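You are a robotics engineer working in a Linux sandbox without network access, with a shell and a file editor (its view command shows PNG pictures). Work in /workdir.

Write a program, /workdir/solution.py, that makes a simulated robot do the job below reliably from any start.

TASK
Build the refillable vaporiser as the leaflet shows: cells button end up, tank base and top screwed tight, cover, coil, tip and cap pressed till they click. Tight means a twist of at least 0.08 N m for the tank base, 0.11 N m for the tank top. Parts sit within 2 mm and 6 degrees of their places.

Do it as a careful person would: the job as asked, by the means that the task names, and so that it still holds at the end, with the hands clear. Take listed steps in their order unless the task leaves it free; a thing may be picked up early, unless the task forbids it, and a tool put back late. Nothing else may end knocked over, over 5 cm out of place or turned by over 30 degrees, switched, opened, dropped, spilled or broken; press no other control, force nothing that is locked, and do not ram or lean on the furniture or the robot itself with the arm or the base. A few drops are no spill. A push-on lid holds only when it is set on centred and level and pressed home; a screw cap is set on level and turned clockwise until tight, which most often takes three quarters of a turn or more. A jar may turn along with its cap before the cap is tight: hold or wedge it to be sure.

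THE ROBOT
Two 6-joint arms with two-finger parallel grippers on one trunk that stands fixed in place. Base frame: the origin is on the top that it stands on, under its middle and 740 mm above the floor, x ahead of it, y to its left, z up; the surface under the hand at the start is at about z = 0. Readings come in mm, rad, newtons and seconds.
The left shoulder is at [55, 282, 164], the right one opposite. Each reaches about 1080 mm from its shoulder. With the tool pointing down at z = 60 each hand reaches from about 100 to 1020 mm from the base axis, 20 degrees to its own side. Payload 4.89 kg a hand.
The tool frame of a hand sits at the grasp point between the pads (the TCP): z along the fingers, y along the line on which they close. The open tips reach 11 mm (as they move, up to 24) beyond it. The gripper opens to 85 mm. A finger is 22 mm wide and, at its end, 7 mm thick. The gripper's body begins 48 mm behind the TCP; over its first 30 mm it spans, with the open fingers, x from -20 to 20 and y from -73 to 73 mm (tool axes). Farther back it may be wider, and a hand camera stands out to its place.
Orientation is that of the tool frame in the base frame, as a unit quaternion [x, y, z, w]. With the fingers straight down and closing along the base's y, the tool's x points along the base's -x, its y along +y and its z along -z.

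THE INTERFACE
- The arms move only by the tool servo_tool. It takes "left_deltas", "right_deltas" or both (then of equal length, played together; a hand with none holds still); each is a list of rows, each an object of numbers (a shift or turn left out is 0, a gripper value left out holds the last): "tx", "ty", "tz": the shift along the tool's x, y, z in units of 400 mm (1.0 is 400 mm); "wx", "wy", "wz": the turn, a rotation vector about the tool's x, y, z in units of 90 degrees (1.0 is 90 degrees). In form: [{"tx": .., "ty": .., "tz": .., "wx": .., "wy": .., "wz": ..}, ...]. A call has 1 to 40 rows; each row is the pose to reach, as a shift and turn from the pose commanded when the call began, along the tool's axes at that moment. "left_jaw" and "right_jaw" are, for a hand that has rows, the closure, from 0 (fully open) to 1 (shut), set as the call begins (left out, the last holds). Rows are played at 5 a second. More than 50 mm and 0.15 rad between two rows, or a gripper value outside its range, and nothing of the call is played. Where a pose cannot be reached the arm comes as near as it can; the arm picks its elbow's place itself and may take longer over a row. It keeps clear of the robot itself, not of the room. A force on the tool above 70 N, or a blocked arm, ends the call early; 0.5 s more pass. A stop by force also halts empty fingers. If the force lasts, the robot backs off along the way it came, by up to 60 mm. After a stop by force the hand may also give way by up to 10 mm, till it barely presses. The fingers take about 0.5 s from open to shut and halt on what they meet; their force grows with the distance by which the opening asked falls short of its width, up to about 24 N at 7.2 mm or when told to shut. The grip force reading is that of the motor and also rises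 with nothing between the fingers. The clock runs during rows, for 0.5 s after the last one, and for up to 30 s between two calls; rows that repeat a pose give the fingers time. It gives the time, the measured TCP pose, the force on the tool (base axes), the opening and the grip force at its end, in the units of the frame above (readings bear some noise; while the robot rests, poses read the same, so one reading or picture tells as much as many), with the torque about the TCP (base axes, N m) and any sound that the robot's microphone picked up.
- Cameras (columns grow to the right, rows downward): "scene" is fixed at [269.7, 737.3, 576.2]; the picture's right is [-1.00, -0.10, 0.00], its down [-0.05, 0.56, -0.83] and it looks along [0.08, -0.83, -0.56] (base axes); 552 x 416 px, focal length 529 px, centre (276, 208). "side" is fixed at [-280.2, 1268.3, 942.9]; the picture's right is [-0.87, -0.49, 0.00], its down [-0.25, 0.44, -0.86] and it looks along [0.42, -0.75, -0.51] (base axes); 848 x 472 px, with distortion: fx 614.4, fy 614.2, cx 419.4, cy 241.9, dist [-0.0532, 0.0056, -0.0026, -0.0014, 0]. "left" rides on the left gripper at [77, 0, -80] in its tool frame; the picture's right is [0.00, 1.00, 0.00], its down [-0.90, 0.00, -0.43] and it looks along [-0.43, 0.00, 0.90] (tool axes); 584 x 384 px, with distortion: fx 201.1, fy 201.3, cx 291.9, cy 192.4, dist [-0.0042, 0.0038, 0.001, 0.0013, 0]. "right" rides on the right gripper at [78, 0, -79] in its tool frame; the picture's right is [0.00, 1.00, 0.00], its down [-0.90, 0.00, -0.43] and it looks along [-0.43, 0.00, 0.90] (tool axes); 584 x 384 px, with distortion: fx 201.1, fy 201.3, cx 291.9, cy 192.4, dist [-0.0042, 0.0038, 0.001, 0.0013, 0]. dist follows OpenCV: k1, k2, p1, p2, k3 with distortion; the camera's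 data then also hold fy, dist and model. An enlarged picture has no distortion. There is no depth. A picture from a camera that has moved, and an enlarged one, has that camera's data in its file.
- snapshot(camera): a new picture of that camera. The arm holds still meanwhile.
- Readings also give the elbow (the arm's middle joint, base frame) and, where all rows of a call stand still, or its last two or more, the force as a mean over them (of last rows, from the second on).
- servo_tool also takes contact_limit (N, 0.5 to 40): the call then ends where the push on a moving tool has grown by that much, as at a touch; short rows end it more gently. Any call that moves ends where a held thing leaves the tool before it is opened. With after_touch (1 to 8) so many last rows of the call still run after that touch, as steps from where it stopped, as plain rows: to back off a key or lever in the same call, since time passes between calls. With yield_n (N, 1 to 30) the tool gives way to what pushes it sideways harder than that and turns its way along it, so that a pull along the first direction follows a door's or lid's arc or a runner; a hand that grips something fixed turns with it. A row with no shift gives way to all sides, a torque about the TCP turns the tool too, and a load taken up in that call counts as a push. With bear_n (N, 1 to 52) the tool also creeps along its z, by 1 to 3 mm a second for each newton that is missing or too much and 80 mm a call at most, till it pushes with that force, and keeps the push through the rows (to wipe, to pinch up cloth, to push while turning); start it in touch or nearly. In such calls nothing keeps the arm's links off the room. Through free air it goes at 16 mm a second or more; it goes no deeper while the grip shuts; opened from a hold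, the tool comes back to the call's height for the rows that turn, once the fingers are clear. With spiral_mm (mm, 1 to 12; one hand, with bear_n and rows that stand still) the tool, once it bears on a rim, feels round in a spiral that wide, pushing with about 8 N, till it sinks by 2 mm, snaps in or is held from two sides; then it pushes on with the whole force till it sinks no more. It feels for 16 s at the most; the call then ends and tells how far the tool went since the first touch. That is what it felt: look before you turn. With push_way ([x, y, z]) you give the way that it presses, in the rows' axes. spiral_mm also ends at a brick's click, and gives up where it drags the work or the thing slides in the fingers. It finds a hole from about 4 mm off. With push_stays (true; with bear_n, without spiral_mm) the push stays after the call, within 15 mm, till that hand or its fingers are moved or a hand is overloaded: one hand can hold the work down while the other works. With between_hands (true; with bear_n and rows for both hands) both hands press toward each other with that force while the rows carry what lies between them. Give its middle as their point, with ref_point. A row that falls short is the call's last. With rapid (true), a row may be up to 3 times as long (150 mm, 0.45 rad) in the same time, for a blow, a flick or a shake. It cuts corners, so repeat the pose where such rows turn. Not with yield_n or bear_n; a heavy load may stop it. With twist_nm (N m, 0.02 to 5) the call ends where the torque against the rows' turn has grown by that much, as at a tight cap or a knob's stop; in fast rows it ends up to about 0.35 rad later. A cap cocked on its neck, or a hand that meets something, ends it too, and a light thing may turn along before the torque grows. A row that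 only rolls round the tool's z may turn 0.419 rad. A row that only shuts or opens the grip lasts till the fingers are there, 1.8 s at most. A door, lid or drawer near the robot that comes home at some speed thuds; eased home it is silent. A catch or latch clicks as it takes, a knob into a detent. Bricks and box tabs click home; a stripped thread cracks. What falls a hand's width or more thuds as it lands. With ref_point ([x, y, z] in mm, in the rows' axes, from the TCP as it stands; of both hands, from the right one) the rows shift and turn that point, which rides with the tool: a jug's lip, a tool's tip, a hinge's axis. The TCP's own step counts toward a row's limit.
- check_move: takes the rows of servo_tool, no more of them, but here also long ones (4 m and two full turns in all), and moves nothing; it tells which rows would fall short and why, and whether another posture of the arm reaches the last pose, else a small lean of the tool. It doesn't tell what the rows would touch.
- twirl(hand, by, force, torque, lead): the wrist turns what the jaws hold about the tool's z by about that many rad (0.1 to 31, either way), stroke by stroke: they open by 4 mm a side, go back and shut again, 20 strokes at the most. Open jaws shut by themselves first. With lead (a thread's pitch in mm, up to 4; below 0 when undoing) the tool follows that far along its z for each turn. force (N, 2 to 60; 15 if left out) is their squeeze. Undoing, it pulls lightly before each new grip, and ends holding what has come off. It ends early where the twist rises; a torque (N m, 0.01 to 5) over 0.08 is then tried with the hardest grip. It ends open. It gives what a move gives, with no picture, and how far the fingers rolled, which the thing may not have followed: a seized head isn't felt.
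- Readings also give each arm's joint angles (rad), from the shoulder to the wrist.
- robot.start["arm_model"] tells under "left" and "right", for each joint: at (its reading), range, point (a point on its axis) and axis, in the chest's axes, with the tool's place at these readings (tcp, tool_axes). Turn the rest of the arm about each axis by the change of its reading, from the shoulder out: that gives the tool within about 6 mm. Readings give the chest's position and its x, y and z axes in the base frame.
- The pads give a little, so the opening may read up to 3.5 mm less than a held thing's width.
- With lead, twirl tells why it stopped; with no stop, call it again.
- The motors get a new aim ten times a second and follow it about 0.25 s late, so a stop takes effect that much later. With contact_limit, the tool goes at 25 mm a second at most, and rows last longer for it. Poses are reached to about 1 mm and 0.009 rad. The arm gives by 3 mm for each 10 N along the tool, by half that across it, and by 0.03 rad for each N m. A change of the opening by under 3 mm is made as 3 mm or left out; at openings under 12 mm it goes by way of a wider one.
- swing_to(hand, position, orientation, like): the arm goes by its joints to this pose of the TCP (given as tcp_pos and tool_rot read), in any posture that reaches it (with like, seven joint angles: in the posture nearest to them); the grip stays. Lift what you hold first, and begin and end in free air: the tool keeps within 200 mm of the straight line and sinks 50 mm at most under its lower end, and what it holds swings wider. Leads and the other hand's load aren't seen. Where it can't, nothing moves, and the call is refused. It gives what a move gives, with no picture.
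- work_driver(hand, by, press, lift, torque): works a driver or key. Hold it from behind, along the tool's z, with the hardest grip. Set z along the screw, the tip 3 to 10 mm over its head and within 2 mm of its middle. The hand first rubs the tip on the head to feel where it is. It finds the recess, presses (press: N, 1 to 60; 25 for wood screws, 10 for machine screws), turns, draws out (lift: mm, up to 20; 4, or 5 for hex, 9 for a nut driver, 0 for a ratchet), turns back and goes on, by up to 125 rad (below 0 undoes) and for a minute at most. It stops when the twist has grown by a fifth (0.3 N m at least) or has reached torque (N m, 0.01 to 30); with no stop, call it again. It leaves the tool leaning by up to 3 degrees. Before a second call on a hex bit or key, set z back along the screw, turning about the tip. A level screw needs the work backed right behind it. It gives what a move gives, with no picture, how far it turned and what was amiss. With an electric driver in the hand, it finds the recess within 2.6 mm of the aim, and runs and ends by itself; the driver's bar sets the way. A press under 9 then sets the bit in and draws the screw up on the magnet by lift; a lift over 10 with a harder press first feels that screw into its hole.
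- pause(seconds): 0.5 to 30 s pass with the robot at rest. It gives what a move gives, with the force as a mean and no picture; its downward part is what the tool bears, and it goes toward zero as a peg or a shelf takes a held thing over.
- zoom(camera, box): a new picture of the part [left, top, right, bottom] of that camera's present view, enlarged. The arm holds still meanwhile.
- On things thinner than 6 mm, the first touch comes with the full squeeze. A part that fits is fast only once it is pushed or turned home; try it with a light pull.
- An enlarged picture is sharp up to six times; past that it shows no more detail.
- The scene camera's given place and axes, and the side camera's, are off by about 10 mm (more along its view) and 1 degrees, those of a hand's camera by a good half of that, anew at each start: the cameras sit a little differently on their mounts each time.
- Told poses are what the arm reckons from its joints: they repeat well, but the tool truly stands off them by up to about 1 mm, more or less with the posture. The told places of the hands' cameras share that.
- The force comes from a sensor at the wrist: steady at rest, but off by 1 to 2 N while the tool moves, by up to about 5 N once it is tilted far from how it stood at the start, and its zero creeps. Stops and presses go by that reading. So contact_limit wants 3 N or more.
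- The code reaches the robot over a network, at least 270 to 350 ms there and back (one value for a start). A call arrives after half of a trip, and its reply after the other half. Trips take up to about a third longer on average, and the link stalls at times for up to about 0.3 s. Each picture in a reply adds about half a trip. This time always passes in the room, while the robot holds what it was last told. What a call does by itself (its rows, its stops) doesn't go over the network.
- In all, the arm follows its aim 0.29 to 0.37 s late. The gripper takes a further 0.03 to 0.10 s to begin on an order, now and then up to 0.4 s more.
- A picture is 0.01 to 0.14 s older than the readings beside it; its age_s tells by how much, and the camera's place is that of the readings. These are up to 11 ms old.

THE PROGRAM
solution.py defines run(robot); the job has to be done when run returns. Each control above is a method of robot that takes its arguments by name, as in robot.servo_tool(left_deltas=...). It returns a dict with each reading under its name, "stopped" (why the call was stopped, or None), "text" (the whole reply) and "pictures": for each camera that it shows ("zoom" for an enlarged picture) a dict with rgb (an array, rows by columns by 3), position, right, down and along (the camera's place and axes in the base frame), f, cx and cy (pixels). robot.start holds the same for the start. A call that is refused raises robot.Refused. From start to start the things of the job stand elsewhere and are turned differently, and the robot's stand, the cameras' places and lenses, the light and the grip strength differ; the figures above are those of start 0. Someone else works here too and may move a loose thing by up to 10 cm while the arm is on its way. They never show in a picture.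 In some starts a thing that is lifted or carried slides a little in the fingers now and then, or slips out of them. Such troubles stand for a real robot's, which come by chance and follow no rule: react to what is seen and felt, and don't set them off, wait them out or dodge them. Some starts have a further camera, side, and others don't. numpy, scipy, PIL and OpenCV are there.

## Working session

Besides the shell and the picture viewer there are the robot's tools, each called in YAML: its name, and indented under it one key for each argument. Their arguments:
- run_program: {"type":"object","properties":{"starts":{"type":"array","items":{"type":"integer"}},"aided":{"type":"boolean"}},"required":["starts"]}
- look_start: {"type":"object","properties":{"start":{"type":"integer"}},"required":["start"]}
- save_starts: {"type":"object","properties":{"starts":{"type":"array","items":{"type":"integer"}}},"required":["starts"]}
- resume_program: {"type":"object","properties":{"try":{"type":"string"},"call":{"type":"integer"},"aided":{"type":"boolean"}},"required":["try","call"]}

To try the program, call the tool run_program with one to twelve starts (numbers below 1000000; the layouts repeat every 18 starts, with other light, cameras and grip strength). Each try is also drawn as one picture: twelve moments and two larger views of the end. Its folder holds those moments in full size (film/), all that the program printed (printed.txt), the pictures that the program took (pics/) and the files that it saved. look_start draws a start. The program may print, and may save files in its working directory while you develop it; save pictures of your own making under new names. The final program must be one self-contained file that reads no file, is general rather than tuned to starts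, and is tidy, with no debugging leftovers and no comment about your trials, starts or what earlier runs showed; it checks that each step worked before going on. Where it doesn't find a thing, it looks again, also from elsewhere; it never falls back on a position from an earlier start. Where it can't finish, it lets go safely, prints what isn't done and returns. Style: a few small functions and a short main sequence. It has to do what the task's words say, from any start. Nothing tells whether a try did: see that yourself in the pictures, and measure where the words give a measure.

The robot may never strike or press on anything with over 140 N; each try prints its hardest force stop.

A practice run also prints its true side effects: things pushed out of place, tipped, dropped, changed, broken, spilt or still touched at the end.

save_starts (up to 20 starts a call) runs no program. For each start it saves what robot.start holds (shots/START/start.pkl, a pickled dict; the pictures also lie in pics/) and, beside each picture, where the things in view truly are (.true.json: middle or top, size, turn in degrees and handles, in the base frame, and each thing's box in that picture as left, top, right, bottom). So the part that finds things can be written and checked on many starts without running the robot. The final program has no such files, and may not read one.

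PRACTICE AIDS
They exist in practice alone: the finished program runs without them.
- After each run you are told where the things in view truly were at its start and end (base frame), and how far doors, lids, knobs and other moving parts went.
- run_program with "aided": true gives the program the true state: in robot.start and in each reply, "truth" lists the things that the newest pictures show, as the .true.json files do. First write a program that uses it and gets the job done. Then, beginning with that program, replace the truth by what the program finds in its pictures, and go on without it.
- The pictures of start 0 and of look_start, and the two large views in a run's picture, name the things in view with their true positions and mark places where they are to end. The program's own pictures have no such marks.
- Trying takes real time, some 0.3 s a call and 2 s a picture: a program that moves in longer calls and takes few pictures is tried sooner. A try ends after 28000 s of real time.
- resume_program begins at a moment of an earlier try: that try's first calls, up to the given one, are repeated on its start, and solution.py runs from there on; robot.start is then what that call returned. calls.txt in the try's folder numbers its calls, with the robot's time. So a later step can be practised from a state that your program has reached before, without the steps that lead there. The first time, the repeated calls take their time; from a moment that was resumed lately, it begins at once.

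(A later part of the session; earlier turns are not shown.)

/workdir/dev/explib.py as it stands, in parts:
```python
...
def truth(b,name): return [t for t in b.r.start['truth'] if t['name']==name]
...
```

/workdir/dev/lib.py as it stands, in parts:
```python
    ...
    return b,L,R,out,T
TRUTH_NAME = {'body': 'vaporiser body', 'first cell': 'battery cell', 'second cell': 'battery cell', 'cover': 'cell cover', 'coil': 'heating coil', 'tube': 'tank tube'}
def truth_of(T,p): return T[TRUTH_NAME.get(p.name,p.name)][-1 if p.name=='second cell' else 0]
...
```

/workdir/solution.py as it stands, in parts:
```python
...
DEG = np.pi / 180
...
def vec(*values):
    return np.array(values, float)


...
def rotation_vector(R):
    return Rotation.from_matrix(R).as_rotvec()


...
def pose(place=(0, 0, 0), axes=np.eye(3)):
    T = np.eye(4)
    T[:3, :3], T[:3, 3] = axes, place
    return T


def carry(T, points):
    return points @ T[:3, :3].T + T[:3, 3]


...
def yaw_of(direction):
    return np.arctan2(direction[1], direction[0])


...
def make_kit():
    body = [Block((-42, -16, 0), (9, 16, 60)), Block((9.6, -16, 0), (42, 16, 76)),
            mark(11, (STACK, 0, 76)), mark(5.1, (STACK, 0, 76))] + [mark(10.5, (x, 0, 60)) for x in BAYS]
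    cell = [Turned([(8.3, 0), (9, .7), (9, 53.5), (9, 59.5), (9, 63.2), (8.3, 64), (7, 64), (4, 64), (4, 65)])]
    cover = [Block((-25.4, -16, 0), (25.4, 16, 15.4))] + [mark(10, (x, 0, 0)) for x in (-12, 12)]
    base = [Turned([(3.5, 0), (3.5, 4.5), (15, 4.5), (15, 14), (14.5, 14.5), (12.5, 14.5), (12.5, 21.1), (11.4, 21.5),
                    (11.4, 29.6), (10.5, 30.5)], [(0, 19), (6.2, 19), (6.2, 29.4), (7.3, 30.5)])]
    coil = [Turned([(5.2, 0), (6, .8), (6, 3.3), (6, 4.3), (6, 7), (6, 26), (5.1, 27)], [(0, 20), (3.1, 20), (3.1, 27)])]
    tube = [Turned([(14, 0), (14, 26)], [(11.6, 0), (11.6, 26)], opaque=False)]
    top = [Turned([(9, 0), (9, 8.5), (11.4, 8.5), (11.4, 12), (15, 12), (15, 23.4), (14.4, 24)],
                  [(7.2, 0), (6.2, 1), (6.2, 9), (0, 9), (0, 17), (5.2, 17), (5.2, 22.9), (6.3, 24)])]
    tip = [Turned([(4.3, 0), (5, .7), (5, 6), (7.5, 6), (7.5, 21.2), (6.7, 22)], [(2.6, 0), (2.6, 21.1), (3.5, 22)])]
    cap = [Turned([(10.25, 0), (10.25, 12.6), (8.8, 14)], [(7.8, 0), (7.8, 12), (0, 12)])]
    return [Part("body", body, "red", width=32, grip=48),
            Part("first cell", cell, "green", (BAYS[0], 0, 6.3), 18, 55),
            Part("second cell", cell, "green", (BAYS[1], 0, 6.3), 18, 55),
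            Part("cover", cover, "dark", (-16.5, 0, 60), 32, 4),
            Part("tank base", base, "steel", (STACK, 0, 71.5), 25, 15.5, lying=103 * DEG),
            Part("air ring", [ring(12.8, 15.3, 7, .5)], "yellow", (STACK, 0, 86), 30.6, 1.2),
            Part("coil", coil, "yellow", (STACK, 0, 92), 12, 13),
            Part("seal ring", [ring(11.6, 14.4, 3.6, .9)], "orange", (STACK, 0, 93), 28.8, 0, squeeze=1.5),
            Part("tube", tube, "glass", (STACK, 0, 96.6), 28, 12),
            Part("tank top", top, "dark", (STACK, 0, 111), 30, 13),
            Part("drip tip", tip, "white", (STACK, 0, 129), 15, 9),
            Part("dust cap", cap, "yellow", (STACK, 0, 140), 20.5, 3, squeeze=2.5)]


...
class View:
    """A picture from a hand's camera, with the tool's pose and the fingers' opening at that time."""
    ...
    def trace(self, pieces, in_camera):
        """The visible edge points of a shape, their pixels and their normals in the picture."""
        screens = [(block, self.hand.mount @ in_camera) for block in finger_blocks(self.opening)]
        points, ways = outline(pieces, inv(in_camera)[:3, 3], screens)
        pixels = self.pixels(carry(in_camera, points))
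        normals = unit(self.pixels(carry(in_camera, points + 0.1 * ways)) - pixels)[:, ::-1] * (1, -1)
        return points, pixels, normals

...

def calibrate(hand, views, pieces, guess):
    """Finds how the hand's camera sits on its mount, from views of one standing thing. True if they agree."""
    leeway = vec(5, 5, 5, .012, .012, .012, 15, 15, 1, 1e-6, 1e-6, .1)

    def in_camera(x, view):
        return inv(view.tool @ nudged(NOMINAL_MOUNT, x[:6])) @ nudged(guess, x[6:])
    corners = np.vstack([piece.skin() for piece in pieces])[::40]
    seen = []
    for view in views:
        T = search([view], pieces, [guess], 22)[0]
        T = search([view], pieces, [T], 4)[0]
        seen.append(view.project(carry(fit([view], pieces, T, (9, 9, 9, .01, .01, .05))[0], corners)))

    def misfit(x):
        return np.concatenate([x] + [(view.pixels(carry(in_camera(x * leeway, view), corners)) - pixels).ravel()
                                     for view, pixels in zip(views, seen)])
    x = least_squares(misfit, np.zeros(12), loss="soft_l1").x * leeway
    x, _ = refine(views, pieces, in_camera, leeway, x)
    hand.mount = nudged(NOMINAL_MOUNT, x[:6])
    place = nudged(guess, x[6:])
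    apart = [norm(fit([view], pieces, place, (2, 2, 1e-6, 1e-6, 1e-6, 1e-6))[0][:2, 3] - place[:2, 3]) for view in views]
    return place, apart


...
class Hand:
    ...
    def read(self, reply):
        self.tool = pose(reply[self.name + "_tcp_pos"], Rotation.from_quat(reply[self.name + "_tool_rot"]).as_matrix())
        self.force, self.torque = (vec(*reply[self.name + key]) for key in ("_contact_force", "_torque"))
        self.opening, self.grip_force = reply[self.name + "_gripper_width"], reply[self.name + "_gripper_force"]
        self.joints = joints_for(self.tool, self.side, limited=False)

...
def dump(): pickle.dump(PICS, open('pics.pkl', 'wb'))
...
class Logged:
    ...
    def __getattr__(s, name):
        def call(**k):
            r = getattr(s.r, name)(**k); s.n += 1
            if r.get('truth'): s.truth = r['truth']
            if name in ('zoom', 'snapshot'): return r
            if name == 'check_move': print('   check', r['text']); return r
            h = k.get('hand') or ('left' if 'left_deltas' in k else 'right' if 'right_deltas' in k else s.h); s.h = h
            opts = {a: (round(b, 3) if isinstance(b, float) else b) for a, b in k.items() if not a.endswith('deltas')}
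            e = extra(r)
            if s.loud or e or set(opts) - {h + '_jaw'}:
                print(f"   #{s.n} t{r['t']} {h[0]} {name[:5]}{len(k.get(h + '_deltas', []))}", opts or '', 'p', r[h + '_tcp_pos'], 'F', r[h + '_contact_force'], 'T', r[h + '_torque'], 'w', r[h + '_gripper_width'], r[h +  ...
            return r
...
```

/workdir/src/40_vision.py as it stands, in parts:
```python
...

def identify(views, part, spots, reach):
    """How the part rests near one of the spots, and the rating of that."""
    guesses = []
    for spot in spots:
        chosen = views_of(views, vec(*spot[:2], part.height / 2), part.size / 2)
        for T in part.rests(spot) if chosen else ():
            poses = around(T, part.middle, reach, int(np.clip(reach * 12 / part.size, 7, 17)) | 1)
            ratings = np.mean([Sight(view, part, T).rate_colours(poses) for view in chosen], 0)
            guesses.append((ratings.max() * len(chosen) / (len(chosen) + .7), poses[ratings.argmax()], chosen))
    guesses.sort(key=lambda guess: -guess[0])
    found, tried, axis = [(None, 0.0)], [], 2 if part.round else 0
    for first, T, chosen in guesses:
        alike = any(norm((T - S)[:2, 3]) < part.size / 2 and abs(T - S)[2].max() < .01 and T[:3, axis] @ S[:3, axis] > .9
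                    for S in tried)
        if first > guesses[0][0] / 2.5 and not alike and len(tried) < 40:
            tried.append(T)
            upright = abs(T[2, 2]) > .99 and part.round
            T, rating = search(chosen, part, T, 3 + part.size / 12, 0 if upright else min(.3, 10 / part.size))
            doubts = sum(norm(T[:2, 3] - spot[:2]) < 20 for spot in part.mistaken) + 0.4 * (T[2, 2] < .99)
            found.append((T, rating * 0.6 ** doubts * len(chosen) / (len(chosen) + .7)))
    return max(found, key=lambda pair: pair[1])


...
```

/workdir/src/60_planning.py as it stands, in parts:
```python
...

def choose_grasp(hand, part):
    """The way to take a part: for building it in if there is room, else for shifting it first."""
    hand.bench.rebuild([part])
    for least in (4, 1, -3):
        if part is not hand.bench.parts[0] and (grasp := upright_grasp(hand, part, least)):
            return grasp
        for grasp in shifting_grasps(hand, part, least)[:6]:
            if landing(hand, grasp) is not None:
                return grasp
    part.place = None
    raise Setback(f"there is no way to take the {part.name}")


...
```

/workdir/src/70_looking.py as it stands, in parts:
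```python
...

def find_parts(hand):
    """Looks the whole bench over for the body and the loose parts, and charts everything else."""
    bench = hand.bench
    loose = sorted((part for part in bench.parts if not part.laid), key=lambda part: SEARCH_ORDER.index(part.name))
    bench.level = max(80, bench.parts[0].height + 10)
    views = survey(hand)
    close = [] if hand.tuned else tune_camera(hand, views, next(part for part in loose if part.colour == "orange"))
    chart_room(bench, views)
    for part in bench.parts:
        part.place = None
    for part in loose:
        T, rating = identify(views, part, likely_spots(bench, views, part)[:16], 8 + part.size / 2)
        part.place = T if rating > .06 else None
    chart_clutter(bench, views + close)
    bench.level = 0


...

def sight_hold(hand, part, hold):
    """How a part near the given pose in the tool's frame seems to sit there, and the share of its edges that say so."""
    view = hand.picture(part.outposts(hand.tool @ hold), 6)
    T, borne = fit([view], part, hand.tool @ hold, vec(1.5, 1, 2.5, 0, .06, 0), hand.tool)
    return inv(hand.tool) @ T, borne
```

```bash
cd /workdir; cat > dev/tail.py <<'E'


# ======================= dev logging
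import pickle, time, functools, traceback
np.set_printoptions(precision=2, suppress=True, linewidth=200)
LOG = open('log.txt', 'w'); META = []; KEPT = [0]; STATE = {}
def log(*a): print(*a, file=LOG, flush=True)
_print = print
def print(*a, **k):
    _print(*a, **k)
    if 'file' not in k: log('PRINT', *a)
def keep(name, view, items=()):
    im = view.rgb[:, :, ::-1].copy()
    for pieces, T in items:
        for q in view.trace(pieces, inv(view.camera) @ T)[1]:
            x, y = np.round(q).astype(int)
            if 0 <= x < im.shape[1] and 0 <= y < im.shape[0]: im[y, x] = (255, 0, 255)
    cv2.imwrite(f'k{KEPT[0]:03d}_{name}_{view.n}.jpg'.replace(' ', '_'), im, [1, 90]); KEPT[0] += 1
    return KEPT[0] - 1
def extra(reply):
    return ' | '.join(l for l in reply['text'].split('\n') if not re.match(r'^(t:|left_|right_|chest|head pan|(left|right) joints allow|truth)', l))
class Logged:
    def __init__(s, robot): s.r = robot; s.start = robot.start; s.Refused = robot.Refused; s.n = 0; s.truth = {}; s.h = 'left'; s.note(robot.start)
    def note(s, r):
        for t in r.get('truth') or []: s.truth.setdefault(t['name'], []).append((s.n, t))
    def __getattr__(s, name):
        def call(**k):
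            try: r = getattr(s.r, name)(**k)
            except s.Refused as e: log('   REFUSED', name, e); raise
            s.n += 1; s.note(r)
            if name in ('zoom', 'snapshot'): return r
            h = k.get('hand') or ('left' if 'left_deltas' in k else 'right' if 'right_deltas' in k else s.h); s.h = h
            opts = ' '.join(f"{a.split('_')[-1] if a.endswith('jaw') else a.split('_')[0]}={85 * (1 - b) if a.endswith('jaw') else b:.3g}" for a, b in k.items() if not a.endswith('deltas') and not isinstance(b, str))
            f = lambda v: ' '.join(f'{x:g}' for x in v)
            log(f"   #{s.n} t{r['t']:.0f} {h[0]}{len(k.get(h + '_deltas', []))} {opts} p {f(r[h + '_tcp_pos'])} F {f(r[h + '_contact_force'])} Tz {r[h + '_torque'][2]} w {r[h + '_gripper_width']} {r[h + '_gripper_force']} {extra(r)[:150]}")
            return r
        return call
_vi = View.__init__
def _view_init(s, picture, hand):
    _vi(s, picture, hand); s.n = hand.robot.n
    META.append(dict(n=s.n, f=s.focal, cx=s.centre[0] + .5, cy=s.centre[1] + .5, tool=s.tool, opening=s.opening, joints=hand.joints, other=hand.other.joints))
View.__init__ = _view_init
def brief(T): return 'None' if T is None else f"{T[:3, 3].round(1)} yaw {np.degrees(yaw_of(T[:3, 0])):.1f} z{T[:3, 2].round(3).tolist()}"
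TN = {'body': 'vaporiser body', 'first cell': 'battery cell', 'second cell': 'battery cell', 'cover': 'cell cover', 'coil': 'heating coil', 'tube': 'tank tube'}
def versus(part, T):
    seen = STATE['robot'].truth.get(TN.get(part.name, part.name))
    if not seen or T is None: return ''
    c = carry(T, part.middle if part.name != 'body' else 38 * Z); n = seen[-1][0]
    t = min((t for m, t in seen if m == n), key=lambda t: norm(vec(*t['centre']) - c))
    return f"(vs truth@{n} {(c - t['centre']).round(1)} tilt {t.get('tilt')} yaw {t.get('yaw')})"
def wrap(name, after=None):
    f = globals()[name]
    @functools.wraps(f)
    def g(*a, **k):
        STATE['in'] = STATE.get('in', []) + [name]; t0 = time.process_time()
        if after is None: log(name.upper(), *[x.name for x in a if isinstance(x, Part)], f'cpu {t0:.0f}')
        try: r = f(*a, **k)
        finally: STATE['in'] = STATE['in'][:-1]
        if after: after(r, *a, **k)
        return r
    globals()[name] = g
def _identify(r, views, part, spots, reach):
    if STATE['in'][-1] in ('inspect', 'find_parts'): log(f'  identify {part.name} {r[1]:.2f}', brief(r[0]), versus(part, r[0]))
def _fit(r, views, part, guess, leeway, *a, **k):
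    where = STATE['in'][-1]
    if where != 'calibrate':
        ks = [keep(where + '_' + part.name, v, [(part.pieces, r[0])]) for v in views]
        d = r[0] @ pose(part.middle) - guess @ pose(part.middle)
        if where == 'sight_hold': d = inv(views[0].tool) @ d
        log(f'  fit k{ks} {where} {part.name} borne {r[1]:.2f} moved {d[:3, 3].round(2)} {np.degrees(norm(rotation_vector(r[0][:3, :3] @ guess[:3, :3].T))):.1f}deg ->', brief(r[0]), versus(part, r[0]))
        META.append(dict(fit=where, part=part.name, built=len(part.pieces), views=[v.n for v in views], guess=guess, result=r[0], borne=r[1], mount=views[0].hand.mount))
wrap('identify', _identify); wrap('fit', _fit)
wrap('search', lambda r, views, part, *a, **k: STATE['in'][-1] != 'identify' and log(f'  search {part.name} {r[1]:.2f}', brief(r[0])))
wrap('calibrate', lambda r, hand, *a: log('  calibrate', brief(r[0]), r[1], 'mount', hand.mount[:3, 3]))
wrap('choose_grasp', lambda g, *a: log(f'  grasp building={g.for_building} pitch {np.degrees(np.arcsin(-g.tool[2, 0])):.0f}>{g.pitch / DEG:.0f} w {g.width:.1f} at {g.tool[:3, 3].round(1)} yaw {np.degrees(yaw_of(g.tool[:3, 1])) - 90:.0f}'))
for name in DEV_WRAPPED: wrap(name)
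_run = run
def run(robot):
    STATE['robot'] = robot = Logged(robot)
    try: _run(robot)
    except Exception: log(traceback.format_exc()); raise
    finally: pickle.dump(META, open('meta.pkl', 'wb')); log('END cpu', time.process_time())
E
cat > dev/build.sh <<'E'
#!/bin/bash
# dev/build.sh [final]
cd /workdir
if [ "$1" = final ]; then cat src/*.py > solution.py; else
(cat src/*.py; echo; echo "DEV_WRAPPED = [n for n in 'find_parts tune_camera inspect sight_seat sight_hold take check_hold put_down lay slip_in tamp screw tighten fasten recover make_room'.split() if n in globals()]"; cat dev/tail.py) > solution.py; fi
python -c "import ast;ast.parse(open('solution.py').read())" && wc -l solution.py
E
chmod +x dev/build.sh; dev/build.sh; python -c "
exec(open('solution.py').read().replace(\"open('log.txt', 'w')\",'None'))"
```

```text
1586 solution.py
```

run_program:
  starts: [2]
  aided: true

```text
start 2: the program ran to its end; ended at 889 s after 436 calls; force stops 0; side effects: none; picture: runs/021_start2/film.png
truly, at the start (base frame, mm): vaporiser body middle [256.0, 112.0, 38.0], turned -58.0 degrees; battery cell middle [272.0, 200.0, 33.0], turned 115.0 degrees; battery cell middle [408.0, 95.0, 33.0], turned -95.0 degrees; air ring middle [334.0, -79.0, 17.0], turned -90.0 degrees; seal ring middle [334.0, -131.0, 16.0], turned -90.0 degrees; tank tube middle [470.0, 67.0, 13.0], turned -39.0 degrees; cell cover middle [447.0, -12.0, 8.0], turned 94.0 degrees; tank base middle [353.0, -220.0, 15.0], turned -71.0 degrees; heating coil middle [300.0, 27.0, 6.0], turned -60.0 degrees; tank top middle [574.0, -209.0, 12.0], turned -86.0 degrees; drip tip middle [364.0, 141.0, 8.0], turned -123.0 degrees; dust cap middle [274.0, -237.0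, 7.0], turned 28.0 degrees; leaflet middle [614.0, 41.0, 133.0], turned -89.0 degrees; dosing plunger middle [384.0, 406.0, 63.0], turned -90.0 degrees; dosing plunger middle [384.0, 450.0, 63.0], turned -90.0 degrees; dosing plunger middle [384.0, 494.0, 63.0], turned -90.0 degrees
truly, at the end (base frame, mm): vaporiser body middle [263.0, 112.0, 38.0], turned -60.0 degrees; battery cell middle [261.0, 115.0, 39.0], turned 145.0 degrees; battery cell middle [249.0, 136.0, 39.0], turned -81.0 degrees; air ring middle [276.0, 90.0, 89.0], turned -60.0 degrees; seal ring middle [276.0, 89.0, 95.0], turned -59.0 degrees; tank tube middle [276.0, 89.0, 110.0], turned -69.0 degrees; cell cover middle [255.0, 126.0, 68.0], turned 120.0 degrees; tank base middle [276.0, 89.0, 87.0], turned 109.0 degrees; heating coil middle [276.0, 89.0, 106.0], turned -66.0 degrees; tank top middle [276.0, 89.0, 123.0], turned -78.0 degrees; drip tip middle [276.0, 89.0, 140.0], turned -70.0 degrees; dust cap middle [276.0, 89.0, 147.0], turned 61.0 degrees; leaflet middle [614.0, 41.0, 133.0], turned -89.0 degrees; dosing plunger middle [384.0, 406.0, 63.0], turned -90.0 degrees; dosing plunger middle [384.0, 450.0, 63.0], turned -90.0 degrees
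The vaporiser is built.
```

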